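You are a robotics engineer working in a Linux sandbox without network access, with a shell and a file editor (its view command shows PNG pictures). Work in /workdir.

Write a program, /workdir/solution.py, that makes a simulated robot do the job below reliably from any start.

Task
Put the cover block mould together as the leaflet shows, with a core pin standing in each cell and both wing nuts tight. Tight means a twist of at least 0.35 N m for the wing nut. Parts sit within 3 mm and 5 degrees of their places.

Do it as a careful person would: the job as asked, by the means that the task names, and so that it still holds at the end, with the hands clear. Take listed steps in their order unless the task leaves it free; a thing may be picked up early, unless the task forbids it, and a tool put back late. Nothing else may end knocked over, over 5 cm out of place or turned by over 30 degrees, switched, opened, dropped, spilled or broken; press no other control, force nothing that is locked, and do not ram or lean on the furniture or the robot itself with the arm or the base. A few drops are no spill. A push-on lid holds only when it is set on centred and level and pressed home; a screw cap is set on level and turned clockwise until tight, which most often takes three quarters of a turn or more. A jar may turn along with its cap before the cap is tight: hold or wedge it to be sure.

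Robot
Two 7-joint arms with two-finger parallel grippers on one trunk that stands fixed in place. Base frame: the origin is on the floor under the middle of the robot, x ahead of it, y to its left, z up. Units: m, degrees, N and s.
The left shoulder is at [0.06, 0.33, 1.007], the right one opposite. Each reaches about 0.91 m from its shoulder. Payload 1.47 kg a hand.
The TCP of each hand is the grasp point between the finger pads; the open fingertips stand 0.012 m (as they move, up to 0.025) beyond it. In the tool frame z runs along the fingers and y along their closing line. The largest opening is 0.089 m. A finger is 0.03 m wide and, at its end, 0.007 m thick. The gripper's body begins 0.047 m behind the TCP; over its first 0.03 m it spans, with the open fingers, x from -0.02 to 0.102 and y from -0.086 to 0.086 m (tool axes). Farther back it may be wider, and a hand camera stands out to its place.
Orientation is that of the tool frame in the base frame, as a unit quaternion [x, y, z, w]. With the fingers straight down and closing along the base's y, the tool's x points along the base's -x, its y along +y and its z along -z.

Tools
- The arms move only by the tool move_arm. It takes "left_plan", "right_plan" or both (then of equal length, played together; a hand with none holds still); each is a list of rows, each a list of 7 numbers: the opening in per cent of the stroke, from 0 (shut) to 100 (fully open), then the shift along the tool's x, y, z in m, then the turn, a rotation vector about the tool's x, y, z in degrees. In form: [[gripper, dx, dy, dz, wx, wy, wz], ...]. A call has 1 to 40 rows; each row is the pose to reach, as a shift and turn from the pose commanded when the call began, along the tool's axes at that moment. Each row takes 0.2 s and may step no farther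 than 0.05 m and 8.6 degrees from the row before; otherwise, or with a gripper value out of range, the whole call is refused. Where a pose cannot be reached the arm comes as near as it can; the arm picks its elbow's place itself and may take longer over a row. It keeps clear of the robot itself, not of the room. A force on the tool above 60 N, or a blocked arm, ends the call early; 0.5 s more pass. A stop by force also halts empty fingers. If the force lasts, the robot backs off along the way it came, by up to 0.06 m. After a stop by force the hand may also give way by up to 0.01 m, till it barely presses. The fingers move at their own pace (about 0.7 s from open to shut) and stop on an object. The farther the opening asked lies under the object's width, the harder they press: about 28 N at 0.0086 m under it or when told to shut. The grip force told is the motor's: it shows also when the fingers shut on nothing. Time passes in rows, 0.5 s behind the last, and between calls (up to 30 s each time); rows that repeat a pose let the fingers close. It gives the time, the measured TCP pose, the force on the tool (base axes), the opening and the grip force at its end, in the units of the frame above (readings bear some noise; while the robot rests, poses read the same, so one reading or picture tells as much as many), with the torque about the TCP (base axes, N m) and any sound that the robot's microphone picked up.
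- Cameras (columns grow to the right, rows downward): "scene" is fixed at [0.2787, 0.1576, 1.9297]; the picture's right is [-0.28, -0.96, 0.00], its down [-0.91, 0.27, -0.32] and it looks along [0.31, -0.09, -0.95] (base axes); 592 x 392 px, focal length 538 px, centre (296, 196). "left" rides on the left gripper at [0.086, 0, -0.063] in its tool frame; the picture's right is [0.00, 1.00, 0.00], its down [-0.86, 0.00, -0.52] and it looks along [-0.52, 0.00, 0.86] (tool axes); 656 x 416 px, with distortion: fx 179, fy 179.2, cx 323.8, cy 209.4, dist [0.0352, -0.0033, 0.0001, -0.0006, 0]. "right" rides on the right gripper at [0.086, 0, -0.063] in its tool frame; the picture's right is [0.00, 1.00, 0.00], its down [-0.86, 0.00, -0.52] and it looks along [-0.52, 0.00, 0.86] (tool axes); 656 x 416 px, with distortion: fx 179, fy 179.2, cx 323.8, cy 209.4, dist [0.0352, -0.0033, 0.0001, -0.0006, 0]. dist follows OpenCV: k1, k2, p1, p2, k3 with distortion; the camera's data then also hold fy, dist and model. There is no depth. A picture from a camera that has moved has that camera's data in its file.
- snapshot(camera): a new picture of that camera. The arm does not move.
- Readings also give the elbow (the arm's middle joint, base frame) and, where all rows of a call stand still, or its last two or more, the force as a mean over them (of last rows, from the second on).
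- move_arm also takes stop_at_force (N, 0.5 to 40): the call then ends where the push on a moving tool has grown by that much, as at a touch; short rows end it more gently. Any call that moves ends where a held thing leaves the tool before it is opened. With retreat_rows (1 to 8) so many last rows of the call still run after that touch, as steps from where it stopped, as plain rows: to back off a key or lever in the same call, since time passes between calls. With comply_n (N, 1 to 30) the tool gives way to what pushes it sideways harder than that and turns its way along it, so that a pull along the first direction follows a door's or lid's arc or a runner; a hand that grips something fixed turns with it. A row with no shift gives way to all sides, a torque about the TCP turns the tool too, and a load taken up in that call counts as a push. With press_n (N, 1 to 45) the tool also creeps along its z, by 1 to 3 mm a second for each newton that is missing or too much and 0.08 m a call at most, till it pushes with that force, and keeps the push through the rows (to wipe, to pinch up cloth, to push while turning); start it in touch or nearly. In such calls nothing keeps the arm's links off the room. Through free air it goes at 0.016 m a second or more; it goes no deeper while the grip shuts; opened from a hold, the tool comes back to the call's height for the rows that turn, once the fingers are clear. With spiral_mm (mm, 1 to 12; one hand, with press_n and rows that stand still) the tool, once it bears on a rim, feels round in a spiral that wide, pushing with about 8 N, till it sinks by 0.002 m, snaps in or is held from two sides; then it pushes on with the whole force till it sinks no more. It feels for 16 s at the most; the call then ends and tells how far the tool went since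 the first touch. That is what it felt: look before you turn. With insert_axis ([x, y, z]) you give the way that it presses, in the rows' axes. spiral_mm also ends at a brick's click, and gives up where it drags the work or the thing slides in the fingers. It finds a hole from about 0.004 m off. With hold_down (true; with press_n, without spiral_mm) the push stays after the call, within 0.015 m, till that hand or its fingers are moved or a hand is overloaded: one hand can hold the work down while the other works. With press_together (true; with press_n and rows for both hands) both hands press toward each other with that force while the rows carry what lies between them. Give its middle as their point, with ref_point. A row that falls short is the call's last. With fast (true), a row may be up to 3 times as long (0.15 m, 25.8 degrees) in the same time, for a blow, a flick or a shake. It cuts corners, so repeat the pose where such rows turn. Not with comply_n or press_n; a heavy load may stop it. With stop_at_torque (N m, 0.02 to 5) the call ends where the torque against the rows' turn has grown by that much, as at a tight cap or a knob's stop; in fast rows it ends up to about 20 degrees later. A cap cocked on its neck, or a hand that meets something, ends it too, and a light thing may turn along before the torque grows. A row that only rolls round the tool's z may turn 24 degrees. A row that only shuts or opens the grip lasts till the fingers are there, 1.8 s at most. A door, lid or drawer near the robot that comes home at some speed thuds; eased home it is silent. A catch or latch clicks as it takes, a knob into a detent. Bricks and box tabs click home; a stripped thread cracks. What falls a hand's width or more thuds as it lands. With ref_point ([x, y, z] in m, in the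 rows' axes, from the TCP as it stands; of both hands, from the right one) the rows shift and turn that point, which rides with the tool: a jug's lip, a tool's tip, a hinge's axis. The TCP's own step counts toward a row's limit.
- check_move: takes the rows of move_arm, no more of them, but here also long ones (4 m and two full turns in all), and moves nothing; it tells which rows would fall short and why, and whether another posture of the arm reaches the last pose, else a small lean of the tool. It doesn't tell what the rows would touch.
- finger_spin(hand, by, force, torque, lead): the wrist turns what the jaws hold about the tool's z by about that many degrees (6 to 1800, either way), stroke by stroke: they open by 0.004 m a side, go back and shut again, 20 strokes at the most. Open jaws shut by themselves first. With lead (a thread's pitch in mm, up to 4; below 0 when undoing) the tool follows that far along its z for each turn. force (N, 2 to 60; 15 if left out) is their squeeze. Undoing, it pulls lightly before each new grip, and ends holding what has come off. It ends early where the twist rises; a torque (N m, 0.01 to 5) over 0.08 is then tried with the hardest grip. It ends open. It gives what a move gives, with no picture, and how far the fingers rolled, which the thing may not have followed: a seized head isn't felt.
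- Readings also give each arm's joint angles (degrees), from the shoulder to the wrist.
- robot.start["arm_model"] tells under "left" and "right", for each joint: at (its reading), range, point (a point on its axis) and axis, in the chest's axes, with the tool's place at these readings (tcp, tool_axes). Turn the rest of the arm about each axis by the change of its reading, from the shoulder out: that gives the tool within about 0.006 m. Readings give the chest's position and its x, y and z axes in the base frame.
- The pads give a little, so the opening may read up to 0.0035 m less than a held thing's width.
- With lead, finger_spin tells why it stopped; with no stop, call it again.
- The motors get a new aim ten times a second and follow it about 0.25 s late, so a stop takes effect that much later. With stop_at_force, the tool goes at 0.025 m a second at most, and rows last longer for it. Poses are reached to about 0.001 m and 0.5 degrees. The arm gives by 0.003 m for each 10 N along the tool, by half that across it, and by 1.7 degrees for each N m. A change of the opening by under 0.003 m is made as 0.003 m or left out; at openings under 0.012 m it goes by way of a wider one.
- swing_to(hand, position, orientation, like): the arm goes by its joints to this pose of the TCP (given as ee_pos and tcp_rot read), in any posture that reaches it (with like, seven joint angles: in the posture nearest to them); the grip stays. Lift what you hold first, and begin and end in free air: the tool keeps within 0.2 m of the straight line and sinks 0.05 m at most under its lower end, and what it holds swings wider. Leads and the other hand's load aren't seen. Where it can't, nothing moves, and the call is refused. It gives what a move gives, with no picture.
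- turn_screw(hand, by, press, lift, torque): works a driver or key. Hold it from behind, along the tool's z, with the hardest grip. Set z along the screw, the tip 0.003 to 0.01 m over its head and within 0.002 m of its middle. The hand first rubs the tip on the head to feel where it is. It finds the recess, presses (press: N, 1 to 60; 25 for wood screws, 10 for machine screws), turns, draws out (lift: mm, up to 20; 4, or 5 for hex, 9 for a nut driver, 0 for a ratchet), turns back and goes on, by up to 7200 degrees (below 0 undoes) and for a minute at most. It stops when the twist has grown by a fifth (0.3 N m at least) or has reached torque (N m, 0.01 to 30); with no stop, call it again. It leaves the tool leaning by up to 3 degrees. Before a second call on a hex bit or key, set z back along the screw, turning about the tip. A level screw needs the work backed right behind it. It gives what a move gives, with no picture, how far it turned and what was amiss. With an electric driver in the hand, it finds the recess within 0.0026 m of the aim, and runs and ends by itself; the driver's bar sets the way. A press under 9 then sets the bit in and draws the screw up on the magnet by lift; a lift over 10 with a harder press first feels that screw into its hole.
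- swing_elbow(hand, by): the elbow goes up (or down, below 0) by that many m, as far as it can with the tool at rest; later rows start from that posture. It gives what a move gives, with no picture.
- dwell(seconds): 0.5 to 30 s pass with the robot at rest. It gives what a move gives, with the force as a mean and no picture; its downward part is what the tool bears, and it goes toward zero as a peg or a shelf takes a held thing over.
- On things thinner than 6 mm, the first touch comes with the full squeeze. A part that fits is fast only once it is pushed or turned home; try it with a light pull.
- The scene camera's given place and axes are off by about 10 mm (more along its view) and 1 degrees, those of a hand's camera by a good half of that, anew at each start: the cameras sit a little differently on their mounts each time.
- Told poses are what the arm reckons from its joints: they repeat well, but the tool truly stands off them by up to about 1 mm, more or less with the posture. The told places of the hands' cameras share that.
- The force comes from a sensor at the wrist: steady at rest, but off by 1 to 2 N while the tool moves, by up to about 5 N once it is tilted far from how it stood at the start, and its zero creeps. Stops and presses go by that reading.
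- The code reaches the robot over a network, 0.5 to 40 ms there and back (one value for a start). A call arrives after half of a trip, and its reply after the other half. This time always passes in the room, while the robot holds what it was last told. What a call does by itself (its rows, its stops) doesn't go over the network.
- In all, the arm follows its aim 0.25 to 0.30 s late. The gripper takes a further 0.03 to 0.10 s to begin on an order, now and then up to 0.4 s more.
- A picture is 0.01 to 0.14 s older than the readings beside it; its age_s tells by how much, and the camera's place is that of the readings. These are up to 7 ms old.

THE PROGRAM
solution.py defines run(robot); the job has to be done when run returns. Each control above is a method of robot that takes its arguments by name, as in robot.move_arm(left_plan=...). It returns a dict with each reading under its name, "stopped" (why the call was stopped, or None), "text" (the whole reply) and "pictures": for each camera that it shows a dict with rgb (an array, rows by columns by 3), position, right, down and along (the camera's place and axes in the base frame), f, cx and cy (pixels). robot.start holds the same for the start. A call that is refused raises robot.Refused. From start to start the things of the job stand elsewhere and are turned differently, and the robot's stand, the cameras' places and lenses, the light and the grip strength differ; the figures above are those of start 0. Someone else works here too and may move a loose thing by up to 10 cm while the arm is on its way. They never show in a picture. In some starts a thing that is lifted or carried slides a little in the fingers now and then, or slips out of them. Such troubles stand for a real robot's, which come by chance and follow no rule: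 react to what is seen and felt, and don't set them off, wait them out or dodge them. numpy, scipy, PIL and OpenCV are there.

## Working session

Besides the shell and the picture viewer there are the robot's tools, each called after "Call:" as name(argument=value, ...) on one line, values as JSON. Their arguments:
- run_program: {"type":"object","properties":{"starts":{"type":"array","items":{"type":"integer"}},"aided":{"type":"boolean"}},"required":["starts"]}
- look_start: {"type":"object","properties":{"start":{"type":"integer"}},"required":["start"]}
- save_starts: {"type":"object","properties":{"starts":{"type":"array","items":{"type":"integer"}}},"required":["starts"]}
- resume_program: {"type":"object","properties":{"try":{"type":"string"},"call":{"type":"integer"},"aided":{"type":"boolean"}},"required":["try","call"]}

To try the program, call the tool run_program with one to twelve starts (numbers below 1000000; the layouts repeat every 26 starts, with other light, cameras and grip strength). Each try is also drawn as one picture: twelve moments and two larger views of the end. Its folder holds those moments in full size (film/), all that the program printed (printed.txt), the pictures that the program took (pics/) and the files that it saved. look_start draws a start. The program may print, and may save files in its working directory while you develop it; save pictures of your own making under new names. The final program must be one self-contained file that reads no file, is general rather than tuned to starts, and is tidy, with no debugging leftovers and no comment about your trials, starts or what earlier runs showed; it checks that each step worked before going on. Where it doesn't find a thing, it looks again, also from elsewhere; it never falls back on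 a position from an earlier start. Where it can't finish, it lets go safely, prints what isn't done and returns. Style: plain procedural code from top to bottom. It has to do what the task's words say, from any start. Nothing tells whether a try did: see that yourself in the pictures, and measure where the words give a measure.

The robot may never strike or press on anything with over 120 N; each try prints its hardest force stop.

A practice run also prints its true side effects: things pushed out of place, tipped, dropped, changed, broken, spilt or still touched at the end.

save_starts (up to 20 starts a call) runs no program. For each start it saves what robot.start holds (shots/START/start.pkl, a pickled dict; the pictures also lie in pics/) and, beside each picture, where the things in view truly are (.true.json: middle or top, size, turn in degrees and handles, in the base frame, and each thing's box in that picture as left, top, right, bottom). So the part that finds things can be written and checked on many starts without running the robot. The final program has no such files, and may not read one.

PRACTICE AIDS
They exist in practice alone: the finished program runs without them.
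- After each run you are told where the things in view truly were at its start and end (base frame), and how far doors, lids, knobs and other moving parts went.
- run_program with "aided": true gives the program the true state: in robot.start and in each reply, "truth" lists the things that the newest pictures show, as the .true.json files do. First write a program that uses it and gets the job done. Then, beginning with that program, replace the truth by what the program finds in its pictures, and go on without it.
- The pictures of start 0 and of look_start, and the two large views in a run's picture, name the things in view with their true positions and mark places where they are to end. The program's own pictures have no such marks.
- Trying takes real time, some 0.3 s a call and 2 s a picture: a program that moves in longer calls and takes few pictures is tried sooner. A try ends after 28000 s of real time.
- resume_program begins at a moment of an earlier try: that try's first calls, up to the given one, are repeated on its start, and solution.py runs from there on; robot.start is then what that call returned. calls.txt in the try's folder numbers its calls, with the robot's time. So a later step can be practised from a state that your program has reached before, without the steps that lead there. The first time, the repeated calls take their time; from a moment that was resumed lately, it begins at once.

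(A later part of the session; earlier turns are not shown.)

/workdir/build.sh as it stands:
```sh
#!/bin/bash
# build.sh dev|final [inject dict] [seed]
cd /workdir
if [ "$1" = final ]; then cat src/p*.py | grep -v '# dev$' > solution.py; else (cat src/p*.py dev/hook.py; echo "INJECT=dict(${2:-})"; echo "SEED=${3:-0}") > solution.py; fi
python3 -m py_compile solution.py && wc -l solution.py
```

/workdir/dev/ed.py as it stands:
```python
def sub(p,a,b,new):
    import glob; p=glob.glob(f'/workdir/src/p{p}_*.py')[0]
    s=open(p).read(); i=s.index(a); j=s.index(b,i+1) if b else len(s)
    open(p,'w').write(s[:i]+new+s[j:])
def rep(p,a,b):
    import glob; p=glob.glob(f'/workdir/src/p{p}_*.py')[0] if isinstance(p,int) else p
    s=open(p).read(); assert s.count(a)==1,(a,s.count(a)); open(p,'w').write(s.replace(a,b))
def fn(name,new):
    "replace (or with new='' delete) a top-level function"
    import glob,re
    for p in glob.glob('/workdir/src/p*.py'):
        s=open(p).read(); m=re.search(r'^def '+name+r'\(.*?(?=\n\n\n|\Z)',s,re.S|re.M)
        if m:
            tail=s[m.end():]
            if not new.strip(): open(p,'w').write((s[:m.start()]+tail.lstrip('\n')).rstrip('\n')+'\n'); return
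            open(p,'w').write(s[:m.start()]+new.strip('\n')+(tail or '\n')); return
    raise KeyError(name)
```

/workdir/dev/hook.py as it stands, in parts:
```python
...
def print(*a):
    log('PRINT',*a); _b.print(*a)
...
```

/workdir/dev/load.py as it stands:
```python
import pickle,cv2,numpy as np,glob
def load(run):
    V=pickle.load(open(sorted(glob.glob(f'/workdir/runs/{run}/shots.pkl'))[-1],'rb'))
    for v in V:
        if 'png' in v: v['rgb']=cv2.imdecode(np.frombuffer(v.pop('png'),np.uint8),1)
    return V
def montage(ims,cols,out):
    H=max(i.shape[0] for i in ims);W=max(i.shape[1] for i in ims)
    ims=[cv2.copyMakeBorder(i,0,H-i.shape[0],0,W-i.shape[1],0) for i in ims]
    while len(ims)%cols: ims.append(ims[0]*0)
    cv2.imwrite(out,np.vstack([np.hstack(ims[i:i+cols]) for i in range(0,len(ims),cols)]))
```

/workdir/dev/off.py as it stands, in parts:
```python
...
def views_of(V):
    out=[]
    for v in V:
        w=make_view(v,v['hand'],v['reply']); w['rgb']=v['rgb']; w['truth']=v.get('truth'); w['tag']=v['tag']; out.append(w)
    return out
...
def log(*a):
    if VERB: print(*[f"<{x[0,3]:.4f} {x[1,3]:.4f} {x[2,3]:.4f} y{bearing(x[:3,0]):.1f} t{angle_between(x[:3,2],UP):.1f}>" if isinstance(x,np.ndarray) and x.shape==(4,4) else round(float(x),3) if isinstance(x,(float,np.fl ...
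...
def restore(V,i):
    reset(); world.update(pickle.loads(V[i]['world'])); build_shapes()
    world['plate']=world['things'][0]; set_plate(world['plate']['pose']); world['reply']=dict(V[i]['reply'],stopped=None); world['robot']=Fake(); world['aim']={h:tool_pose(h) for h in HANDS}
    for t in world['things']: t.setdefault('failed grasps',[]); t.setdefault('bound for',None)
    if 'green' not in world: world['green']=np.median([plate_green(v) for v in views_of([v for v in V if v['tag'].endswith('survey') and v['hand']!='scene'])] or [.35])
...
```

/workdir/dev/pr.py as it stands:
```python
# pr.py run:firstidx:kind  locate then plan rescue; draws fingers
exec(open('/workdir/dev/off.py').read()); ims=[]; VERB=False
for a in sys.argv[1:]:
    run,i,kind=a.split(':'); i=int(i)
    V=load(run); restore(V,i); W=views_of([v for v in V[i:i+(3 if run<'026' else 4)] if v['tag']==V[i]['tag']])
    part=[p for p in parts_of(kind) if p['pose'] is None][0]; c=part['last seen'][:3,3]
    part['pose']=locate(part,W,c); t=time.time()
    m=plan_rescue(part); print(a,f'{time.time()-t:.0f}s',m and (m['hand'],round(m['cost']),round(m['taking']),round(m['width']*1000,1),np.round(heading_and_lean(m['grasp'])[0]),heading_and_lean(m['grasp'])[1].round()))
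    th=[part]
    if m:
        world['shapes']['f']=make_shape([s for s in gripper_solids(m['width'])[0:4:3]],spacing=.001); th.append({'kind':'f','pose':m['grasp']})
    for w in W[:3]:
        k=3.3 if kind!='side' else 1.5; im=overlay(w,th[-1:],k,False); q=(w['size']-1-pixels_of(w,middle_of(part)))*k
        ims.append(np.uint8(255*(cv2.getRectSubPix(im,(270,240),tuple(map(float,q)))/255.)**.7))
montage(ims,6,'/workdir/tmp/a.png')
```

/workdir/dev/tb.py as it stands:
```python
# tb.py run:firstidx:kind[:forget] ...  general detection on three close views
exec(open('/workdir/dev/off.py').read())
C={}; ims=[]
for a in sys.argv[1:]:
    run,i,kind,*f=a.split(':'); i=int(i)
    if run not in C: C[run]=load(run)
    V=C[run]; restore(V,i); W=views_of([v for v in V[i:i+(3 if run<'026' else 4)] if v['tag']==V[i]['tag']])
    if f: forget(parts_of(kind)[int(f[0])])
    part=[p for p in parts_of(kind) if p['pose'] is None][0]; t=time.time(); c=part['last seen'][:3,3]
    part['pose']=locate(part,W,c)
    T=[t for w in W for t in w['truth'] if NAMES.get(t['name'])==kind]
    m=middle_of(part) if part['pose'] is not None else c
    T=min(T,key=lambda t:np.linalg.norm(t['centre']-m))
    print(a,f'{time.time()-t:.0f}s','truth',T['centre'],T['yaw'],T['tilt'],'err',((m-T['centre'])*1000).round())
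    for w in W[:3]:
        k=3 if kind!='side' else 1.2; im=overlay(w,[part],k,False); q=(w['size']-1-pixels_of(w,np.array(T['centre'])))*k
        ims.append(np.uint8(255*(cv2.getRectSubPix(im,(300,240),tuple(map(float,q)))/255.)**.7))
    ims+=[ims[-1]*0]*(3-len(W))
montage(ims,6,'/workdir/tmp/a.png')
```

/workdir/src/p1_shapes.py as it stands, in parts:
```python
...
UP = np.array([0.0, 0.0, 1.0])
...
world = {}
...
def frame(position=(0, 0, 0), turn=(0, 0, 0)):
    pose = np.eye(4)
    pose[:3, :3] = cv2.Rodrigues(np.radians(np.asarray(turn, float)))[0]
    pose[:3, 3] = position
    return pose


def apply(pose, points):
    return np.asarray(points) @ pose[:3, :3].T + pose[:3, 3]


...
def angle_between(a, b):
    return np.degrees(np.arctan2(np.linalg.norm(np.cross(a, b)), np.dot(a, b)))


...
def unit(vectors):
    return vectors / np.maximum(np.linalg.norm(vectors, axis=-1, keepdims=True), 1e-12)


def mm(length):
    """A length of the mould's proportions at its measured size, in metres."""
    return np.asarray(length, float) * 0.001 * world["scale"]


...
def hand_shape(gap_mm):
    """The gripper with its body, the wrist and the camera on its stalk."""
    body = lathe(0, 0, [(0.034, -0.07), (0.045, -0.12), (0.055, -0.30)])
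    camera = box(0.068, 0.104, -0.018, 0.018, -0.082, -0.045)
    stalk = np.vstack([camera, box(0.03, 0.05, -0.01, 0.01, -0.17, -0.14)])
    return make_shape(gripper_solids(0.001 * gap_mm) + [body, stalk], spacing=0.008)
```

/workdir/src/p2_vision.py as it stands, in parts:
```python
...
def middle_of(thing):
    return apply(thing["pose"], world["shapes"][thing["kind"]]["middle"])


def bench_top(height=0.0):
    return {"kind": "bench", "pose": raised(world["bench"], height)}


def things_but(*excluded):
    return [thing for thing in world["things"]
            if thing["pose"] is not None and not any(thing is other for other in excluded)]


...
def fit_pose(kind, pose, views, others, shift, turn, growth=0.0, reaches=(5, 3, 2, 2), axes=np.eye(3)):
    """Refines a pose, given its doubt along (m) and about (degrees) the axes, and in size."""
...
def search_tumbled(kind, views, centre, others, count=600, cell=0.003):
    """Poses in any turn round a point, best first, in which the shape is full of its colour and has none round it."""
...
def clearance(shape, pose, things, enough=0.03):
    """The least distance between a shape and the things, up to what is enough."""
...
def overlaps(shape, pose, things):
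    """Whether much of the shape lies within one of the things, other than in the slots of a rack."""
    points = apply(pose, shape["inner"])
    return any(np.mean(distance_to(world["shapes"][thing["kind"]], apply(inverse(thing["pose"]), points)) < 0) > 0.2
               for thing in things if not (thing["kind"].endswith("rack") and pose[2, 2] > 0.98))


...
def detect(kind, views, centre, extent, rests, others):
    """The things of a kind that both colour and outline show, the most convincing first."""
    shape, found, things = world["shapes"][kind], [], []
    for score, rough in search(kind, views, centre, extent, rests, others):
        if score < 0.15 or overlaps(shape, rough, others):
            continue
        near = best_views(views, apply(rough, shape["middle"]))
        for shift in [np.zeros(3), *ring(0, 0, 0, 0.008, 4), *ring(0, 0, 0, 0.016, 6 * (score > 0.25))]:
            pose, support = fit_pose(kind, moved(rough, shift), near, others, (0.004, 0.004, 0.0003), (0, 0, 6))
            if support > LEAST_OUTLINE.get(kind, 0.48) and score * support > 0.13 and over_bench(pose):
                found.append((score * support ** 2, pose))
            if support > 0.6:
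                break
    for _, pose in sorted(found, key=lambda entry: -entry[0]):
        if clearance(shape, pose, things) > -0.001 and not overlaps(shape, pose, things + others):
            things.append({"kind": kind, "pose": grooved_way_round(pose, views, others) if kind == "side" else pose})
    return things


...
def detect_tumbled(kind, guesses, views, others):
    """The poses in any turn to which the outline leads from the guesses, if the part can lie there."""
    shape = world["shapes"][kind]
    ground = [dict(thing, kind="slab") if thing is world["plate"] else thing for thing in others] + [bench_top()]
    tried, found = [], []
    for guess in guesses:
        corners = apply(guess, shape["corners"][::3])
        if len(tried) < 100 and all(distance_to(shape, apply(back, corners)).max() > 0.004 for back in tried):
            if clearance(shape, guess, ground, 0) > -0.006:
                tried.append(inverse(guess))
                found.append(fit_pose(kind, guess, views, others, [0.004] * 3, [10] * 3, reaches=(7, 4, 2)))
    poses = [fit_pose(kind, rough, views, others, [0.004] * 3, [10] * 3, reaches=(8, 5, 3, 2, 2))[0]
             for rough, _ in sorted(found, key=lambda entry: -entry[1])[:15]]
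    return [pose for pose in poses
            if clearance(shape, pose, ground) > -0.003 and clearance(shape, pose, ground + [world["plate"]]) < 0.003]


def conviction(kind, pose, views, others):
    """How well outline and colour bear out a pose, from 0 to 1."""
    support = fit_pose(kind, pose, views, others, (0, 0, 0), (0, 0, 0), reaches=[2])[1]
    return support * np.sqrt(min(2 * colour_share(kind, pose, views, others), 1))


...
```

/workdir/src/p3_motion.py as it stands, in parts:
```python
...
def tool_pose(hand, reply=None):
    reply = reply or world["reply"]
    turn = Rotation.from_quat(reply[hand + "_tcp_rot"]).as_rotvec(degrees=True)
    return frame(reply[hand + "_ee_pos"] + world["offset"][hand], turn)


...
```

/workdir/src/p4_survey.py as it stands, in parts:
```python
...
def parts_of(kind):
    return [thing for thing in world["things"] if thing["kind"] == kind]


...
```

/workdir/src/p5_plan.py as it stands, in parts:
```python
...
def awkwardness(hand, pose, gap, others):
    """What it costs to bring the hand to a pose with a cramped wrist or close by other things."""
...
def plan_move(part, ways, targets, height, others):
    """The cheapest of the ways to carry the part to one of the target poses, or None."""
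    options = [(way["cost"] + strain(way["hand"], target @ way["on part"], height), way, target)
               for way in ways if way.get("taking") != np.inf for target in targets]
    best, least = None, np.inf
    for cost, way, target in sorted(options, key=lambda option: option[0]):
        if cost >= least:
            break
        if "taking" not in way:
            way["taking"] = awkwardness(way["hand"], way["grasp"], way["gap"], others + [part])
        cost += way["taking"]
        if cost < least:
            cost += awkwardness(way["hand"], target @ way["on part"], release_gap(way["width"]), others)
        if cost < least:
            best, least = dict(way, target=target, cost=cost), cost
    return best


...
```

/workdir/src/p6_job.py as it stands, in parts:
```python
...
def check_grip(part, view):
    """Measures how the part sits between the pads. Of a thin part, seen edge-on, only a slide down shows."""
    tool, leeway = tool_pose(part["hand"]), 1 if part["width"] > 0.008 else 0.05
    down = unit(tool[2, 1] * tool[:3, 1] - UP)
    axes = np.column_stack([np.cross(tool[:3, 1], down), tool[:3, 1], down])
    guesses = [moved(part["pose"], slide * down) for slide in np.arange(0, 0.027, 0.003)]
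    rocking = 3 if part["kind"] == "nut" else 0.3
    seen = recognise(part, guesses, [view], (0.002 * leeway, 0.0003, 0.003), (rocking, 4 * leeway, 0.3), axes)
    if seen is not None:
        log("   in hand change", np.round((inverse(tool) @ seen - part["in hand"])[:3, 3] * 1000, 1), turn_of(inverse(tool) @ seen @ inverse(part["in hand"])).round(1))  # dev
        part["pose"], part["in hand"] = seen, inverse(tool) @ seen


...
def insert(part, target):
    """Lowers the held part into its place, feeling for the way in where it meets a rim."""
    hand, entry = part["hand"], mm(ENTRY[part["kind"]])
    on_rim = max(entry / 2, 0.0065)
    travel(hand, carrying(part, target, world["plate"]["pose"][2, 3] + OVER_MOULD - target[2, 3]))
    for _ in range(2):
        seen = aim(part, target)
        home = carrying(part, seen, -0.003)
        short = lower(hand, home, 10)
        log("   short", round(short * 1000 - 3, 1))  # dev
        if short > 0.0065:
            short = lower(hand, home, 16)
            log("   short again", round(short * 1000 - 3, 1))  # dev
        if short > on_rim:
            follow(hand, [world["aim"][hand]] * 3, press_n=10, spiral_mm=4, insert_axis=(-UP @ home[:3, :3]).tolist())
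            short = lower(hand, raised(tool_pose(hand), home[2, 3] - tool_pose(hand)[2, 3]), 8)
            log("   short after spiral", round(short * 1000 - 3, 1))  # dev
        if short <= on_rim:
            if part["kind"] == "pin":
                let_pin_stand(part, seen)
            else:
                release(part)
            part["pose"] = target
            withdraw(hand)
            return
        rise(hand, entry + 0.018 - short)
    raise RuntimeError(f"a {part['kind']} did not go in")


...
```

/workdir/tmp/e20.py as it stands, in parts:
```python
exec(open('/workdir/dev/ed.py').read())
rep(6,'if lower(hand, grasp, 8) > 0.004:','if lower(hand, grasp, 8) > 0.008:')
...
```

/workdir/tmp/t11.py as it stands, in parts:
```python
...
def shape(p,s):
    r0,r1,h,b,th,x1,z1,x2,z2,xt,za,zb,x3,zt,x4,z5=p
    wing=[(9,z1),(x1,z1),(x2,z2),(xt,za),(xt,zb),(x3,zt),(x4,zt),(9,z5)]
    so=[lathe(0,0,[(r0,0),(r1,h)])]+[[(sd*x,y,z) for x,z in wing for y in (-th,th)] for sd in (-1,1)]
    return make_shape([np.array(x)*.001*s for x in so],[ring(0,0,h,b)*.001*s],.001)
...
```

View /workdir/tmp/a.png

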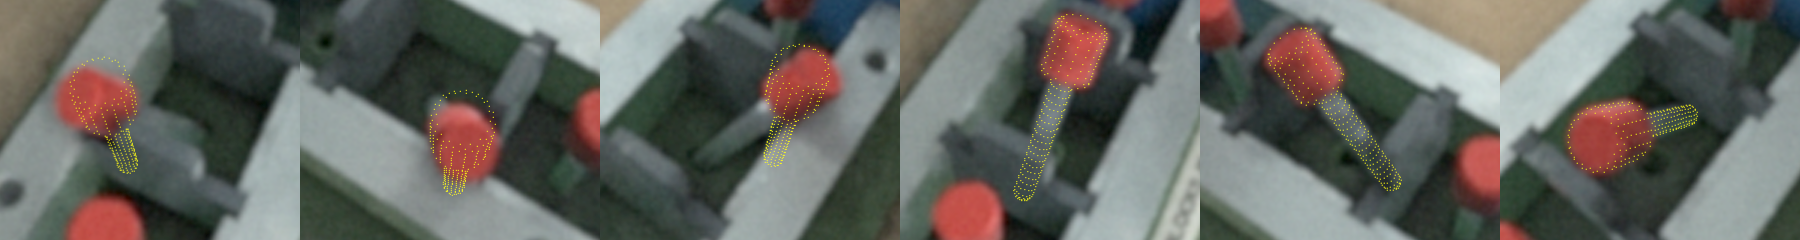

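```bash
cd /workdir && cat > tmp/e21.py <<'EOF'
exec(open('/workdir/dev/ed.py').read())
rep(2,'if len(tried) < 100 and','if len(tried) < 300 and')
rep(2,'''        if clearance(shape, pose, things) > -0.001 and not overlaps(shape, pose, things + others):
''','''        free = clearance(shape, pose, things) > -0.001 and clearance(shape, pose, [world["plate"]]) > -0.004
        if free and not overlaps(shape, pose, things + others):
''')
EOF
python3 tmp/e21.py; python3 dev/tb.py 033_start10:69:pin 029_start0:51:pin 029_start3:67:pin 033_start11:64:pin 029_start2:31:divider 033_start6:24:side | grep -v recognise
```

```text
033_start10:69:pin 15s truth [0.687, 0.068, 0.779] -100.0 31 err [-12. -16. -17.]
   found pin tumbled 0.828 <0.6454 0.1343 0.7554 y-48.7 t38.0>
029_start0:51:pin 14s truth [0.625, 0.13, 0.782] -148.0 38 err [-1. -0.  1.]
   found pin tumbled 0.7 <0.6668 0.0805 0.7650 y-89.1 t38.5>
   found pin tumbled 0.704 <0.6668 0.0805 0.7650 y94.2 t38.6>
029_start3:67:pin 13s truth [0.648, 0.091, 0.793] -22.0 38 err [-0.  1. -0.]
   found pin fitted 0.892 <0.6453 0.1501 0.7395 y-86.2 t16.3>
033_start11:64:pin 16s truth [0.644, 0.161, 0.775] -135.0 16 err [-0. -1.  0.]
   found divider tumbled 0.78 <0.6671 0.0303 0.7872 y-88.3 t58.6>
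   found divider tumbled 0.786 <0.6672 0.0303 0.7872 y-88.3 t58.7>
029_start2:31:divider 13s truth [0.643, 0.029, 0.802] -89.0 58 err [ 0.  1. -0.]
   leaflet 0.077 0.341 [-0.002  0.044]
   found side tumbled 0.88 <0.7332 0.2347 0.7524 y-179.2 t5.5>
033_start6:24:side 17s truth [0.734, 0.234, 0.774] -179.0 6 err [ 1.  1. -1.]
```

```bash
cd /workdir && cat > tmp/t.py <<'EOF'
exec(open('/workdir/dev/off.py').read())
V=load('033_start10'); restore(V,69); W=views_of(V[69:73]); kind='pin'; others=things_but(); shape=world['shapes']['pin']
head=np.array([.6966,.0774,.805]); mid=np.array([.687,.068,.779]); ax=unit(head-mid)
g=frame(mid-mm(38)*ax,unit(np.cross(UP,ax))*angle_between(UP,ax))
p,s=fit_pose(kind,g,W,others,[.004]*3,[10]*3,reaches=(8,5,3,2,2)); log(g,p,s,conviction(kind,p,W,others),apply(p,shape['middle']))
for t in others:
    c=clearance(shape,p,[t])
    if c<.005: print(t['kind'],c)
c=[q for q in parts_of(kind) if q['pose'] is None][0]['last seen'][:3,3]
G=search_tumbled(kind,W,c,others); print(len(G))
d=[(round(angle_between(q[:3,2],p[:3,2])),round(1000*np.linalg.norm(apply(q,shape['core'])-apply(p,shape['core']))),k) for k,q in enumerate(G)]; print(sorted(d)[:10])
ground = [dict(thing, kind="slab") if thing is world["plate"] else thing for thing in others] + [bench_top()]
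for _,_,k in sorted(d)[:10]:
    r,s=fit_pose(kind, G[k], W, others, [0.004] * 3, [10] * 3, reaches=(7, 4, 2)); log(clearance(shape,G[k],ground,0),r,s,clearance(shape,r,ground,0))
EOF
python3 tmp/t.py
```

```text
<0.6736 0.0549 0.7427 y-3.4 t27.3> <0.6739 0.0520 0.7440 y-5.5 t31.2> 0.916 0.916 [0.688  0.0677 0.779 ]
plate -0.005045800907537305
side 0.00026595935976411397
divider -0.0003705898641213311
362
[(5, 3, 133), (8, 2, 128), (9, 2, 125), (9, 3, 16), (10, 2, 113), (11, 1, 65), (11, 3, 88), (12, 1, 106), (14, 2, 34), (15, 1, 130)]
-0.007 <0.6738 0.0521 0.7440 y28.3 t31.0> 0.905 -0.005
-0.003 <0.6738 0.0400 0.7512 y88.0 t40.4> 0.523 0.0
-0.003 <0.6734 0.0465 0.7469 y-166.8 t35.5> 0.55 -0.002
-0.001 <0.6738 0.0519 0.7441 y72.5 t31.2> 0.905 -0.005
-0.008 <0.6735 0.0517 0.7442 y-27.0 t31.5> 0.897 -0.005
-0.009 <0.6739 0.0523 0.7439 y-119.8 t30.9> 0.916 -0.005
-0.001 <0.6738 0.0517 0.7441 y90.9 t31.3> 0.879 -0.005
-0.009 <0.6737 0.0523 0.7439 y168.4 t31.0> 0.888 -0.005
-0.001 <0.6703 0.0475 0.7478 y74.8 t36.8> 0.529 -0.002
-0.005 <0.6913 0.0519 0.7390 y-93.5 t23.5> 0.601 -0.009
```

```bash
cd /workdir && cat > tmp/e22.py <<'EOF'
exec(open('/workdir/dev/ed.py').read())
rep(2,'if len(tried) < 300 and','if len(tried) < 150 and')
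rep(2,'''    """The poses in any turn to which the outline leads from the guesses, if the part can lie there."""
    shape = world["shapes"][kind]
    ground = [dict(thing, kind="slab") if thing is world["plate"] else thing for thing in others] + [bench_top()]
''','''    """The poses in any turn to which the outline leads from the guesses, if the part can lie there.

    A stud or a dowel may stick in a part, and a pin may stick in the plate.
    """
    shape, plate = world["shapes"][kind], world["plate"]
    ground = [thing for thing in others if thing is not plate] + [bench_top()]
    if kind != "pin":
        ground.append(dict(plate, kind="slab"))
''')
rep(2,'''ground + [world["plate"]]) < 0.003]''','''ground + [plate]) < 0.003]''')
rep(6,'''    rocking = 3 if''','''    if part["kind"] == "pin":
        guesses += [tool @ frame(turn=(0, swung, 0)) @ part["in hand"] for swung in (-12, -6, 6, 12)]
    rocking = 3 if''')
EOF
python3 tmp/e22.py; python3 dev/tb.py 033_start10:69:pin 029_start0:51:pin 029_start3:67:pin 033_start11:64:pin 033_start11:70:pin| grep -v recognise; cat > tmp/t.py <<'EOF'
exec(open('/workdir/dev/off.py').read())
for run,i in (('033_start10',74),('033_start12',97),('033_start12',94),('033_start12',100)):
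    V=load(run); restore(V,i); W=views_of([V[i]]); p=world['held']; check_grip(p,W[0])
    T=min([t for t in W[0]['truth'] if t['name']=='core pin'],key=lambda t:np.linalg.norm(t['centre']-middle_of(p))); print(T['tilt'],(middle_of(p)-T['centre'])*1000)
EOF
python3 tmp/t.py
```

```text
   found pin tumbled 0.831 <0.6739 0.0519 0.7441 y-121.9 t31.2>
   found pin tumbled 0.85 <0.6739 0.0520 0.7440 y72.5 t31.1>
   found pin tumbled 0.86 <0.6739 0.0521 0.7440 y91.0 t31.0>
033_start10:69:pin 11s truth [0.687, 0.068, 0.779] -100.0 31 err [ 1. -0.  0.]
   found pin tumbled 0.687 <0.6311 0.1391 0.7471 y-128.8 t25.2>
   found pin tumbled 0.824 <0.6452 0.1343 0.7553 y-66.8 t37.8>
029_start0:51:pin 11s truth [0.625, 0.13, 0.782] -148.0 38 err [-1. -0.  1.]
   found pin tumbled 0.7 <0.6668 0.0805 0.7650 y-89.1 t38.5>
   found pin tumbled 0.702 <0.6670 0.0805 0.7652 y-122.1 t38.6>
029_start3:67:pin 11s truth [0.648, 0.091, 0.793] -22.0 38 err [-0.  1. -0.]
   found pin fitted 0.892 <0.6453 0.1501 0.7395 y-86.2 t16.3>
033_start11:64:pin 12s truth [0.644, 0.161, 0.775] -135.0 16 err [-0. -1.  0.]
   found pin bench 0.855 <0.6568 0.3263 0.7359 y155.6 t85.0>
033_start11:70:pin 11s truth [0.623, 0.342, 0.739] -109.0 85 err [-0. -0.  0.]
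   recognise pin 0 0.744 0.511 <0.6744 0.0524 0.7633 y123.8 t1.2>
   in hand change [ 0.   0.3 -1.1] [-0.1  1.2  0. ]
7 [ 0.3628 -3.825  -0.8877]
   recognise pin 0 0.703 0.5 <0.6947 -0.0645 0.7777 y143.5 t0.9>
   in hand change [-1.  -0.3  1.1] [ 0.  -0.8 -0. ]
1 [-0.2479 -2.92   -1.0165]
   recognise pin 0 0.957 0.5 <0.7016 -0.0103 0.7788 y-96.4 t1.7>
   in hand change [-1.5  0.2 -0.4] [-0.1 -1.5 -0. ]
3 [-0.4403 -1.2536  1.1514]
   recognise pin 0 0.897 0.5 <0.6890 -0.1185 0.7778 y-156.0 t0.4>
   in hand change [-0.7 -0.3  0.9] [0.  0.2 0. ]
0 [-0.0547 -2.7393  0.1047]
```

```bash
cd /workdir && cat > tmp/t.py <<'EOF'
exec(open('/workdir/dev/off.py').read())
for run,i in (('033_start10',74),('033_start12',97),('033_start12',94),('033_start10',77),('033_start11',92)):
    V=load(run); restore(V,i); W=views_of([V[i]]); part=world['held']; tool=tool_pose(part['hand'])
    down = unit(tool[2, 1] * tool[:3, 1] - UP); axes = np.column_stack([np.cross(tool[:3, 1], down), tool[:3, 1], down])
    T=min([t for t in W[0]['truth'] if t['name']=='core pin'],key=lambda t:np.linalg.norm(t['centre']-middle_of(part))); print(run,i,T['tilt'])
    for sw in (0,-12,-6,-3,3,6,12):
        p,s=fit_pose('pin',tool @ frame(turn=(0, sw, 0)) @ part["in hand"],W,things_but(part),(0.002, 0.0003, 0.003), (.3, 4, 0.3),reaches=(8, 5, 3, 2, 2),axes=axes)
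        print('  ',sw,round(s,2),round(angle_between(p[:3,2],UP),1),((apply(p,world['shapes']['pin']['middle'])-T['centre'])*1000).round(1),end=' |')
    print()
EOF
python3 tmp/t.py
```

```text
033_start10 74 7
   0 0.74 1.2 [ 0.4 -3.8 -0.9] |   -12 0.63 6.7 [ 0.1  3.4 -2.6] |   -6 0.56 5.2 [ 0.2  0.5 -1.3] |   -3 0.6 1.9 [ 0.3 -1.6 -1.2] |   3 0.78 4.3 [ 0.5 -6.1 -0.4] |   6 0.77 7.5 [ 0.6 -8.3  0.2] |   12 0.55 14.5 [  0.9 -12.5   1.8] |
033_start12 97 1
   0 0.7 0.9 [-0.2 -2.9 -1. ] |   -12 0.43 11.7 [-0.7 -9.3 -1.3] |   -6 0.62 6.9 [-0.4 -5.8 -0.8] |   -3 0.64 4.1 [-0.4 -4.4 -0.9] |   3 0.69 2.9 [-0.1 -1.1 -1. ] |   6 0.52 6.9 [ 0.2  0.9 -0.7] |   12 0.38 14.1 [0.8 5.2 0.9] |
033_start12 94 3
   0 0.96 1.7 [-0.4 -1.3  1.2] |   -12 0.46 12.3 [-1.4 -8.1 -0. ] |   -6 0.81 1.5 [-0.7 -3.2 -0.8] |   -3 0.94 1.4 [-0.6 -2.2  0.1] |   3 0.8 6.0 [-0.2  1.7  0.5] |   6 0.75 5.6 [-0.1  2.7  1.7] |   12 0.73 12.6 [0.3 7.3 3.2] |
033_start10 77 1
   0 0.97 1.2 [ 0.4 -1.1 -0.6] |   -12 0.51 11.9 [ 0.9 -8.3 -0.6] |   -6 0.78 6.0 [ 0.6 -5.  -0.6] |   -3 0.86 2.1 [ 0.5 -3.  -0.7] |   3 0.92 4.4 [ 0.3  1.  -0.3] |   6 0.91 7.9 [0.2 3.  0.1] |   12 0.8 14.9 [0.  7.1 1.5] |
033_start11 92 1
   0 0.56 0.9 [ 0.4 -0.8 -0.2] |   -12 0.2 12.1 [ 0.9 -8.  -0.5] |   -6 0.65 4.6 [ 0.8 -4.2 -0.9] |   -3 0.56 2.2 [ 0.7 -2.7 -0.6] |   3 0.57 3.9 [0.2 1.3 1.3] |   6 0.71 6.5 [-0.   3.4  2.9] |   12 0.63 13.9 [-0.4  7.1  3.1] |
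```

```bash
cd /workdir && cat > tmp/e23.py <<'EOF'
exec(open('/workdir/dev/ed.py').read())
rep(6,'''    if part["kind"] == "pin":
        guesses += [tool @ frame(turn=(0, swung, 0)) @ part["in hand"] for swung in (-12, -6, 6, 12)]
''','')
rep(5,'''            way["taking"] = awkwardness(way["hand"], way["grasp"], way["gap"], others + [part])
''','''            way["taking"] = awkwardness(way["hand"], way["grasp"], way["gap"], others + [part])
            if clearance(hand_shape(round(1000 * way["width"])), way["grasp"], others, 0) < -0.0015:
                way["taking"] = np.inf
''')
EOF
python3 tmp/e23.py; cat dev/pd.py | head -20; python3 dev/pd.py 033_start10:87:pin 033_start10:69:pin | tail; python3 dev/pr.py 033_start10:87:pin 033_start10:69:pin; ./build.sh dev "side=.4,divider=.4,block=.4,nut=.4,pin=.3" 8
```

```text
# pd.py run:firstidx:kind  locate then plan
exec(open('/workdir/dev/off.py').read())
for a in sys.argv[1:]:
    run,i,kind=a.split(':'); i=int(i)
    V=load(run); restore(V,i); W=views_of([v for v in V[i:i+(3 if run<'026' else 4)] if v['tag']==V[i]['tag']])
    part=[p for p in parts_of(kind) if p['pose'] is None][0]; t=time.time(); c=part['last seen'][:3,3]
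    part['pose']=locate(part,W,c); print('locate',time.time()-t); t=time.time()
    for place in open_places(kind):
        m=plan_next(part,place); print(a,place,m and (m['hand'],m['cost'],m.get('stays')),time.time()-t); t=time.time()
    try:
        h,p,s=plan_drag(part); log('drag',h,p,heading_and_lean(p),s,time.time()-t)
        part['pose']=moved(part['pose'],s)
        m=plan_next(part,place); print(' then',m and (m['hand'],m['cost'],m.get('stays')))
    except RuntimeError as e: print(e)
   recognise pin 0 0.181 0.0 <0.6742 0.0531 0.7342 y-86.2 t1.7>
   recognise pin 0 0.117 0.0 <0.6781 -0.0075 0.7362 y-86.2 t0.6>
   found pin tumbled 0.831 <0.6739 0.0519 0.7441 y-121.9 t31.2>
   found pin tumbled 0.85 <0.6739 0.0520 0.7440 y72.5 t31.1>
   found pin tumbled 0.86 <0.6739 0.0521 0.7440 y91.0 t31.0>
locate 10.847070693969727
033_start10:69:pin (0, 0, -12.0, 0) None 3.3383593559265137
033_start10:69:pin (56.0, 0, -12.0, 0) None 3.312971830368042
drag left <0.7092 0.0766 0.8459 y-21.3 t170.0> (np.float64(-21.3196688530465), array([-3.6357, -9.3157,  0.    ])) [0.   0.06 0.  ] 5.342
 then None
033_start10:87:pin 5s ('left', 99, 42, np.float64(19.3), np.float64(-86.0), array([-0.,  0.,  0.]))
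033_start10:69:pin 5s ('left', 116, 47, np.float64(18.8), np.float64(49.0), array([-0., -0.,  0.]))
1969 solution.py
```

Call:
run_program(starts=[16,17,18,19,20,21,22,23,24,25], aided=true)

```text
start 16: the program ran to its end; ended at 1138 s after 591 calls; force stops 0; side effects: none; picture: runs/035_start16/film.png
truly, at the start (base frame, m): mould side middle [0.398, -0.237, 0.761], turned 21.0 degrees; divider plate middle [0.53, -0.566, 0.777], turned -103.0 degrees; end block middle [0.877, -0.099, 0.766], turned -41.0 degrees; mould side middle [0.67, -0.051, 0.761], turned -20.0 degrees; divider plate middle [0.518, -0.616, 0.777], turned -103.0 degrees; end block middle [0.376, -0.58, 0.766], turned -75.0 degrees; core pin middle [0.629, -0.584, 0.785], turned -103.0 degrees; core pin middle [0.617, -0.634, 0.785], turned -103.0 degrees; core pin middle [0.605, -0.684, 0.785], turned -103.0 degrees; wing nut middle [0.699, 0.069, 0.753], turned -139.0 degrees; wing nut middle [0.608, -0.744, 0.753], turned -39.0 degrees
truly, at the end (base frame, m): mould side middle [0.602, -0.358, 0.777], turned -103.0 degrees; divider plate middle [0.645, -0.339, 0.787], turned -103.0 degrees; end block middle [0.664, -0.264, 0.782], turned -104.0 degrees; mould side middle [0.675, -0.375, 0.777], turned 77.0 degrees; divider plate middle [0.633, -0.395, 0.787], turned -103.0 degrees; end block middle [0.615, -0.47, 0.782], turned -104.0 degrees; core pin middle [0.652, -0.311, 0.783], turned -11.0 degrees; core pin middle [0.639, -0.367, 0.783], turned -15.0 degrees; core pin middle [0.626, -0.423, 0.783], turned 1.0 degrees; wing nut middle [0.663, -0.264, 0.821], turned 38.0 degrees; wing nut middle [0.614, -0.47, 0.821], turned 22.0 degrees
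Setback: a side slipped out of the fingers
Setback: a block slipped out of the fingers
Setback: a nut was not gripped
Setback: a nut slipped out of the fingers
The mould is put together.

start 17: the program did not end by itself; ended at 64 s after 63 calls; force stops 0; side effects: none; picture: runs/035_start17/film.png
truly, at the start (base frame, m): mould side middle [0.456, 0.077, 0.755], turned 41.0 degrees; divider plate middle [0.61, -0.278, 0.771], turned -86.0 degrees; end block middle [0.419, 0.327, 0.76], turned 37.0 degrees; mould side middle [0.716, 0.437, 0.755], turned -162.0 degrees; divider plate middle [0.613, -0.328, 0.771], turned -86.0 degrees; end block middle [0.642, -0.429, 0.76], turned -1.0 degrees; core pin middle [0.709, -0.266, 0.779], turned -86.0 degrees; core pin middle [0.713, -0.316, 0.779], turned -86.0 degrees; core pin middle [0.716, -0.367, 0.779], turned -86.0 degrees; wing nut middle [0.758, 0.104, 0.748], turned -100.0 degrees; wing nut middle [0.805, -0.297, 0.748], turned 54.0 degrees
truly, at the end (base frame, m): mould side middle [0.456, 0.077, 0.755], turned 41.0 degrees; divider plate middle [0.61, -0.278, 0.771], turned -86.0 degrees; end block middle [0.419, 0.327, 0.76], turned 37.0 degrees; mould side middle [0.716, 0.437, 0.755], turned -162.0 degrees; divider plate middle [0.613, -0.328, 0.771], turned -86.0 degrees; end block middle [0.642, -0.429, 0.76], turned -1.0 degrees; core pin middle [0.709, -0.266, 0.779], turned -86.0 degrees; core pin middle [0.713, -0.316, 0.779], turned -86.0 degrees; core pin middle [0.716, -0.367, 0.779], turned -86.0 degrees; wing nut middle [0.758, 0.104, 0.748], turned -100.0 degrees; wing nut middle [0.805, -0.297, 0.748], turned 54.0 degrees; concrete cover block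 middle [0.963, -0.455, 0.755], turned -100.0 degrees; concrete cover block middle [0.977, -0.374, 0.755], turned -78.0 degrees; concrete cover block middle [1.051, -0.429, 0.755], turned -55.0 degrees

start 18: the program ran to its end; ended at 975 s after 526 calls; force stops 0; side effects: none; picture: runs/035_start18/film.png
truly, at the start (base frame, m): mould side middle [0.63, 0.225, 0.753], turned -175.0 degrees; divider plate middle [0.632, -0.199, 0.77], turned -83.0 degrees; end block middle [0.662, 0.421, 0.758], turned -109.0 degrees; mould side middle [0.611, 0.292, 0.753], turned 12.0 degrees; divider plate middle [0.639, -0.252, 0.77], turned -83.0 degrees; end block middle [0.741, -0.352, 0.758], turned 101.0 degrees; core pin middle [0.731, -0.18, 0.778], turned -83.0 degrees; core pin middle [0.737, -0.233, 0.778], turned -83.0 degrees; core pin middle [0.744, -0.286, 0.778], turned -83.0 degrees; wing nut middle [0.394, 0.345, 0.745], turned -168.0 degrees; wing nut middle [0.577, -0.469, 0.745], turned 15.0 degrees
truly, at the end (base frame, m): mould side middle [0.704, 0.03, 0.77], turned 97.0 degrees; divider plate middle [0.662, 0.055, 0.781], turned -83.0 degrees; end block middle [0.653, 0.135, 0.775], turned -83.0 degrees; mould side middle [0.627, 0.02, 0.77], turned -83.0 degrees; divider plate middle [0.67, -0.005, 0.781], turned -83.0 degrees; end block middle [0.68, -0.085, 0.775], turned 97.0 degrees; core pin middle [0.658, 0.085, 0.776], turned 6.0 degrees; core pin middle [0.665, 0.025, 0.776], turned 7.0 degrees; core pin middle [0.673, -0.035, 0.776], turned 10.0 degrees; wing nut middle [0.652, 0.135, 0.815], turned 131.0 degrees; wing nut middle [0.679, -0.085, 0.815], turned -10.0 degrees
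Setback: a block is no longer where it was
Setback: a block slipped out of the fingers
Setback: a nut slipped out of the fingers
The mould is put together.

start 19: the program ran to its end; ended at 1576 s after 680 calls; force stops 0; side effects: none; picture: runs/035_start19/film.png
truly, at the start (base frame, m): mould side middle [0.726, 0.238, 0.768], turned -13.0 degrees; divider plate middle [0.614, -0.183, 0.784], turned -92.0 degrees; end block middle [0.676, 0.501, 0.773], turned -67.0 degrees; mould side middle [0.679, 0.349, 0.768], turned -169.0 degrees; divider plate middle [0.612, -0.232, 0.784], turned -92.0 degrees; end block middle [0.822, -0.284, 0.773], turned 128.0 degrees; core pin middle [0.714, -0.183, 0.792], turned -92.0 degrees; core pin middle [0.712, -0.232, 0.792], turned -92.0 degrees; core pin middle [0.71, -0.281, 0.792], turned -92.0 degrees; wing nut middle [0.825, 0.144, 0.761], turned -43.0 degrees; wing nut middle [0.647, -0.275, 0.761], turned -35.0 degrees
truly, at the end (base frame, m): mould side middle [0.754, 0.11, 0.781], turned 28.0 degrees; divider plate middle [0.614, -0.183, 0.784], turned -92.0 degrees; end block middle [0.676, 0.501, 0.773], turned -67.0 degrees; mould side middle [0.679, 0.349, 0.768], turned -169.0 degrees; divider plate middle [0.612, -0.232, 0.784], turned -92.0 degrees; end block middle [0.822, -0.284, 0.773], turned 128.0 degrees; core pin middle [0.714, -0.183, 0.792], turned -92.0 degrees; core pin middle [0.712, -0.232, 0.792], turned -92.0 degrees; core pin middle [0.71, -0.281, 0.792], turned -92.0 degrees; wing nut middle [0.768, -0.148, 0.761], turned 97.0 degrees; wing nut middle [0.647, -0.275, 0.761], turned -35.0 degrees
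Setback: a side slipped out of the fingers
Setback: a side is no longer where it was
Setback: a side is no longer where it was
Setback: a side is no longer where it was
Setback: a side is no longer where it was
Setback: a side is no longer where it was
Setback: a side is no longer where it was
Setback: a side is no longer where it was
Setback: a side is no longer where it was
Setback: a side is no longer where it was
Setback: a side is no longer where it was
Setback: a side is no longer where it was
Setback: a side is no longer where it was
Setback: a side is no longer where it was
Setback: the sides could not all be fitted
Not fitted: 2 x side, 2 x divider, 2 x block, 2 x nut, 3 x pin

start 20: the program ran to its end; ended at 1233 s after 662 calls; force stops 0; side effects: none; picture: runs/035_start20/film.png
truly, at the start (base frame, m): mould side middle [0.575, 0.224, 0.752], turned 14.0 degrees; divider plate middle [0.597, -0.24, 0.769], turned -99.0 degrees; end block middle [0.762, 0.368, 0.757], turned 50.0 degrees; mould side middle [0.866, 0.232, 0.752], turned -2.0 degrees; divider plate middle [0.589, -0.291, 0.769], turned -99.0 degrees; end block middle [0.521, -0.092, 0.757], turned -75.0 degrees; core pin middle [0.697, -0.249, 0.777], turned -99.0 degrees; core pin middle [0.689, -0.301, 0.777], turned -99.0 degrees; core pin middle [0.681, -0.352, 0.777], turned -99.0 degrees; wing nut middle [0.897, 0.379, 0.744], turned -143.0 degrees; wing nut middle [0.703, -0.484, 0.744], turned -163.0 degrees
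truly, at the end (base frame, m): mould side middle [0.653, -0.027, 0.769], turned -99.0 degrees; divider plate middle [0.696, -0.004, 0.779], turned 81.0 degrees; end block middle [0.707, 0.074, 0.774], turned 81.0 degrees; mould side middle [0.728, -0.039, 0.769], turned 81.0 degrees; divider plate middle [0.686, -0.062, 0.779], turned -99.0 degrees; end block middle [0.674, -0.139, 0.774], turned -99.0 degrees; core pin middle [0.699, 0.025, 0.775], turned -86.0 degrees; core pin middle [0.69, -0.033, 0.775], turned -8.0 degrees; core pin middle [0.681, -0.091, 0.775], turned 3.0 degrees; wing nut middle [0.707, 0.074, 0.813], turned 133.0 degrees; wing nut middle [0.674, -0.139, 0.813], turned 172.0 degrees
Setback: a divider slipped out of the fingers
Setback: a nut slipped out of the fingers
Setback: a pin slipped out of the fingers
Setback: a pin does not sit in its place
The mould is put together.

start 21: the program ran to its end; ended at 1046 s after 589 calls; force stops 0; side effects: none; picture: runs/035_start21/film.png
truly, at the start (base frame, m): mould side middle [0.701, 0.262, 0.764], turned 177.0 degrees; divider plate middle [0.634, -0.187, 0.78], turned -82.0 degrees; end block middle [0.616, 0.433, 0.769], turned -64.0 degrees; mould side middle [0.634, 0.327, 0.764], turned 3.0 degrees; divider plate middle [0.641, -0.235, 0.78], turned -82.0 degrees; end block middle [0.483, -0.191, 0.769], turned 101.0 degrees; core pin middle [0.733, -0.169, 0.788], turned -82.0 degrees; core pin middle [0.74, -0.217, 0.788], turned -82.0 degrees; core pin middle [0.746, -0.264, 0.788], turned -82.0 degrees; wing nut middle [0.458, 0.349, 0.757], turned -156.0 degrees; wing nut middle [0.536, -0.378, 0.757], turned -163.0 degrees
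truly, at the end (base frame, m): mould side middle [0.698, 0.045, 0.78], turned 98.0 degrees; divider plate middle [0.658, 0.067, 0.79], turned -82.0 degrees; end block middle [0.649, 0.139, 0.785], turned -82.0 degrees; mould side middle [0.628, 0.035, 0.78], turned -82.0 degrees; divider plate middle [0.667, 0.013, 0.789], turned 98.0 degrees; end block middle [0.678, -0.059, 0.785], turned 98.0 degrees; core pin middle [0.655, 0.094, 0.786], turned -84.0 degrees; core pin middle [0.663, 0.04, 0.786], turned -1.0 degrees; core pin middle [0.671, -0.014, 0.786], turned 8.0 degrees; wing nut middle [0.649, 0.139, 0.821], turned -11.0 degrees; wing nut middle [0.677, -0.059, 0.821], turned 30.0 degrees
Setback: a divider slipped out of the fingers
Setback: a nut slipped out of the fingers
The mould is put together.

start 22: the program ran to its end; ended at 1146 s after 634 calls; force stops 0; side effects: none; picture: runs/035_start22/film.png
truly, at the start (base frame, m): mould side middle [0.764, 0.199, 0.751], turned 172.0 degrees; divider plate middle [0.604, -0.231, 0.767], turned -97.0 degrees; end block middle [0.688, 0.464, 0.756], turned -117.0 degrees; mould side middle [0.767, 0.266, 0.751], turned -6.0 degrees; divider plate middle [0.597, -0.282, 0.767], turned -97.0 degrees; end block middle [0.596, -0.403, 0.756], turned -95.0 degrees; core pin middle [0.704, -0.238, 0.776], turned -97.0 degrees; core pin middle [0.697, -0.289, 0.776], turned -97.0 degrees; core pin middle [0.69, -0.341, 0.776], turned -97.0 degrees; wing nut middle [0.716, 0.352, 0.743], turned -160.0 degrees; wing nut middle [0.504, -0.196, 0.743], turned 82.0 degrees
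truly, at the end (base frame, m): mould side middle [0.729, -0.026, 0.767], turned 83.0 degrees; divider plate middle [0.696, 0.007, 0.778], turned -97.0 degrees; end block middle [0.705, 0.084, 0.773], turned 82.0 degrees; mould side middle [0.654, -0.017, 0.767], turned -97.0 degrees; divider plate middle [0.688, -0.05, 0.778], turned -97.0 degrees; end block middle [0.678, -0.127, 0.773], turned -98.0 degrees; core pin middle [0.699, 0.036, 0.774], turned -6.0 degrees; core pin middle [0.692, -0.021, 0.774], turned -17.0 degrees; core pin middle [0.684, -0.079, 0.774], turned -22.0 degrees; wing nut middle [0.705, 0.084, 0.811], turned -119.0 degrees; wing nut middle [0.678, -0.127, 0.811], turned 31.0 degrees
Setback: a side slipped out of the fingers
Setback: a block slipped out of the fingers
Setback: a pin slipped out of the fingers
The mould is put together.

start 23: the simulator could not run this start; take another

start 24: the simulator could not run this start; take another

start 25: the program did not end by itself; ended at 77 s after 63 calls; force stops 0; side effects: none; picture: runs/035_start25/film.png
truly, at the start (base frame, m): mould side middle [0.557, 0.16, 0.76], turned 16.0 degrees; divider plate middle [0.558, -0.246, 0.777], turned -94.0 degrees; end block middle [0.516, 0.383, 0.765], turned -159.0 degrees; mould side middle [0.695, 0.247, 0.76], turned -6.0 degrees; divider plate middle [0.555, -0.298, 0.777], turned -94.0 degrees; end block middle [0.532, -0.436, 0.765], turned -55.0 degrees; core pin middle [0.658, -0.247, 0.785], turned -94.0 degrees; core pin middle [0.655, -0.298, 0.785], turned -94.0 degrees; core pin middle [0.652, -0.35, 0.785], turned -94.0 degrees; wing nut middle [0.655, 0.333, 0.752], turned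 171.0 degrees; wing nut middle [0.423, -0.09, 0.752], turned 121.0 degrees
truly, at the end (base frame, m): mould side middle [0.557, 0.16, 0.76], turned 16.0 degrees; divider plate middle [0.558, -0.246, 0.777], turned -94.0 degrees; end block middle [0.516, 0.383, 0.765], turned -159.0 degrees; mould side middle [0.695, 0.247, 0.76], turned -6.0 degrees; divider plate middle [0.555, -0.298, 0.777], turned -94.0 degrees; end block middle [0.532, -0.436, 0.765], turned -55.0 degrees; core pin middle [0.658, -0.247, 0.785], turned -94.0 degrees; core pin middle [0.655, -0.298, 0.785], turned -94.0 degrees; core pin middle [0.652, -0.35, 0.785], turned -94.0 degrees; wing nut middle [0.655, 0.333, 0.752], turned 171.0 degrees; wing nut middle [0.423, -0.09, 0.752], turned 121.0 degrees; concrete cover block middle [0.885, -0.468, 0.758], turned -108.0 degrees; concrete cover block middle [0.91, -0.39, 0.758], turned -86.0 degrees; concrete cover block middle [0.976, -0.454, 0.758], turned -63.0 degrees; leaflet middle [0.827, -0.081, 0.863], turned -93.0 degrees
```

```bash
cd /workdir; ls -la runs/035_start17 runs/035_start25 | head -30; cat runs/035_start17/printed.txt | tail -5; tail -3 runs/035_start17/log.txt | cut -c1-200; tail -3 runs/035_start25/log.txt | cut -c1-200; tail -2 runs/035_start17/calls.txt; df -h /workdir /tmp; free -m; du -sh runs shots; cat /sys/fs/cgroup/memory.max /sys/fs/cgroup/memory.events /sys/fs/cgroup/memory.peak 2>/dev/null; dmesg 2>/dev/null | tail -5
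```

```text
runs/035_start17:
total 1828
drwxr-xr-x   4 agent agent    4096 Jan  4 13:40 .
drwxr-xr-x 102 agent agent    4096 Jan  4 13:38 ..
-rw-r--r--   1 agent agent    1182 Jan  1  1970 calls.txt
drwxr-xr-x   2 agent agent    4096 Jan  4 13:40 film
-rw-r--r--   1 agent agent 1743085 Jan  1  1970 film.png
-rw-r--r--   1 agent agent    8004 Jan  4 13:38 log.txt
drwxr-xr-x   2 agent agent    4096 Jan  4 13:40 pics
-rw-r--r--   1 agent agent       0 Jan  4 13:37 printed.txt
-rw-r--r--   1 agent agent   97130 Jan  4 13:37 solution.py

runs/035_start25:
total 1940
drwxr-xr-x   4 agent agent    4096 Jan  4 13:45 .
drwxr-xr-x 102 agent agent    4096 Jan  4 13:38 ..
-rw-r--r--   1 agent agent    1183 Jan  1  1970 calls.txt
drwxr-xr-x   2 agent agent    4096 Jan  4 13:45 film
-rw-r--r--   1 agent agent 1859387 Jan  1  1970 film.png
-rw-r--r--   1 agent agent    8035 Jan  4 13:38 log.txt
drwxr-xr-x   2 agent agent    4096 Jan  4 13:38 pics
-rw-r--r--   1 agent agent       0 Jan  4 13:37 printed.txt
-rw-r--r--   1 agent agent   97130 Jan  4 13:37 solution.py
#62 t64 survey/look_over_bench/travel r [0.7216, -0.4564, 0.9958] SW err[0.2 0.2 0.8] 0.3d sr0.619,-99 dj2  F[0.6, -0.1, 0.3] M[0.01, 0.1, 0.0] gap88.7/0.2 j[-12, 39, 2, 58, -1, 78, 99]
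#63 snap 22 right survey/look_over_bench
calibrated 0.843 1.01 <0.6560 -0.0545 0.7516 y-86.1 t0.0>
#62 t77 survey/look_over_bench/travel r [0.7092, -0.4237, 0.9754] SW err[-0.8 -0.2  0.4] 0.2d sr0.596,-99 dj1  F[0.1, 0.0, 0.1] M[0.0, 0.01, 0.0] gap88.8/0.1 j[-9, 34, 1, 70, 0, 71, 99]
#63 snap 22 right survey/look_over_bench
calibrated 0.79 1.036 <0.6318 -0.0313 0.7552 y-93.7 t0.0>
62 63.5 s swing_to
63 63.5 s snapshot
Filesystem      Size  Used Avail Use% Mounted on
/dev/vda        252G  7.3G   74G   9% /
/dev/vda        252G  7.3G   74G   9% /
               total        used        free      shared  buff/cache   available
Mem:            3984         376        3352          13         488        3607
Swap:              0           0           0
5.5G	runs
297M	shots
```

```bash
cd /workdir && cat dev/sv.py dev/load.py; grep -n '"log"\]\|"contrast"\|"classes"\|contrast=' src/*.py | cut -c1-170
```

```text
# sv.py RUNS : reruns find_things on recorded surveys and compares with the truth
exec(open('/workdir/dev/off.py').read())
def prep(run):
    V=load(run); sv=[i for i,v in enumerate(V) if 'survey' in v['tag'] and v['hand']!='scene']
    restore(V,sv[-1]+1); world['things']=[world['plate']]; world['held']=None
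    return V,views_of([V[i] for i in sv[-22:]]),truth_things(V[:sv[-1]+1])
def compare(T):
    out=[]
    for kind in ('leaflet','side','divider','block','nut','pin','cube'):
        F=[t for t in parts_of(kind) if t['pose'] is not None]; G=[t for t in T if t['kind']==kind]
        if len(F)!=len(G): out.append(f'{kind} {len(F)}/{len(G)}')
        for f in F:
            if not G: continue
            g=min(G,key=lambda g:np.linalg.norm((g['pose']-f['pose'])[:2,3])); d=np.linalg.norm((g['pose']-f['pose'])[:2,3])*1000
            s={'leaflet':360,'cube':90,'pin':1}.get(kind) or SYMMETRY[kind]
            a=(bearing(f['pose'][:3,0])-bearing(g['pose'][:3,0])+s/2)%s-s/2
            if d>(8 if kind in('leaflet','cube') else 3.5) or abs(a)>(4 if kind!='cube' else 50): out.append(f'{kind} {d:.0f}mm {a:.0f}d')
    return out
if __name__=='__main__':
    VERB=False
    for run in sys.argv[1:]:
        V,W,T=prep(run.split('/')[-1]); t=time.time(); find_things(W); print(run,round(time.time()-t),'s',compare(T),flush=True)
import pickle,cv2,numpy as np,glob
def load(run):
    V=pickle.load(open(sorted(glob.glob(f'/workdir/runs/{run}/shots.pkl'))[-1],'rb'))
    for v in V:
        if 'png' in v: v['rgb']=cv2.imdecode(np.frombuffer(v.pop('png'),np.uint8),1)
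    return V
def montage(ims,cols,out):
    H=max(i.shape[0] for i in ims);W=max(i.shape[1] for i in ims)
    ims=[cv2.copyMakeBorder(i,0,H-i.shape[0],0,W-i.shape[1],0) for i in ims]
    while len(ims)%cols: ims.append(ims[0]*0)
    cv2.imwrite(out,np.vstack([np.hstack(ims[i:i+cols]) for i in range(0,len(ims),cols)]))
src/p2_vision.py:13:            "contrast": cv2.GaussianBlur(rgb, (0, 0), 0.6) @ opponent.T,
src/p2_vision.py:125:    profile = np.mean([sample(view["contrast"], across + k * tangent[:, None]) for k in (-1, 0, 1)], axis=0)
src/p2_vision.py:240:        colours = sample(view["log"], pixels_of(view, points)) if len(points) > 30 else view["log"][100]
src/p2_vision.py:243:    return (view["log"] - view["wood"]).transpose(2, 0, 1)
src/p2_vision.py:267:    if "classes" not in view:
src/p2_vision.py:268:        view["classes"] = colour_classes(view)
src/p2_vision.py:269:    return view["classes"][kind]
src/p2_vision.py:276:             for thing in others if thing["kind"] == "leaflet" or view["classes"].get(thing["kind"]) is image]
src/p2_vision.py:290:    filled = np.zeros_like(view["contrast"])
src/p2_vision.py:293:    return dict(view, contrast=cv2.GaussianBlur(filled, (0, 0), 1.0))
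src/p2_vision.py:299:    return dict(view, contrast=cv2.merge([60 * cv2.GaussianBlur(image, (0, 0), 1.0)] * 3))
src/p2_vision.py:391:        hollow, *flanks = sample(view["log"], pixels_of(view, apply(pose, points))).mean(axis=-1)
```

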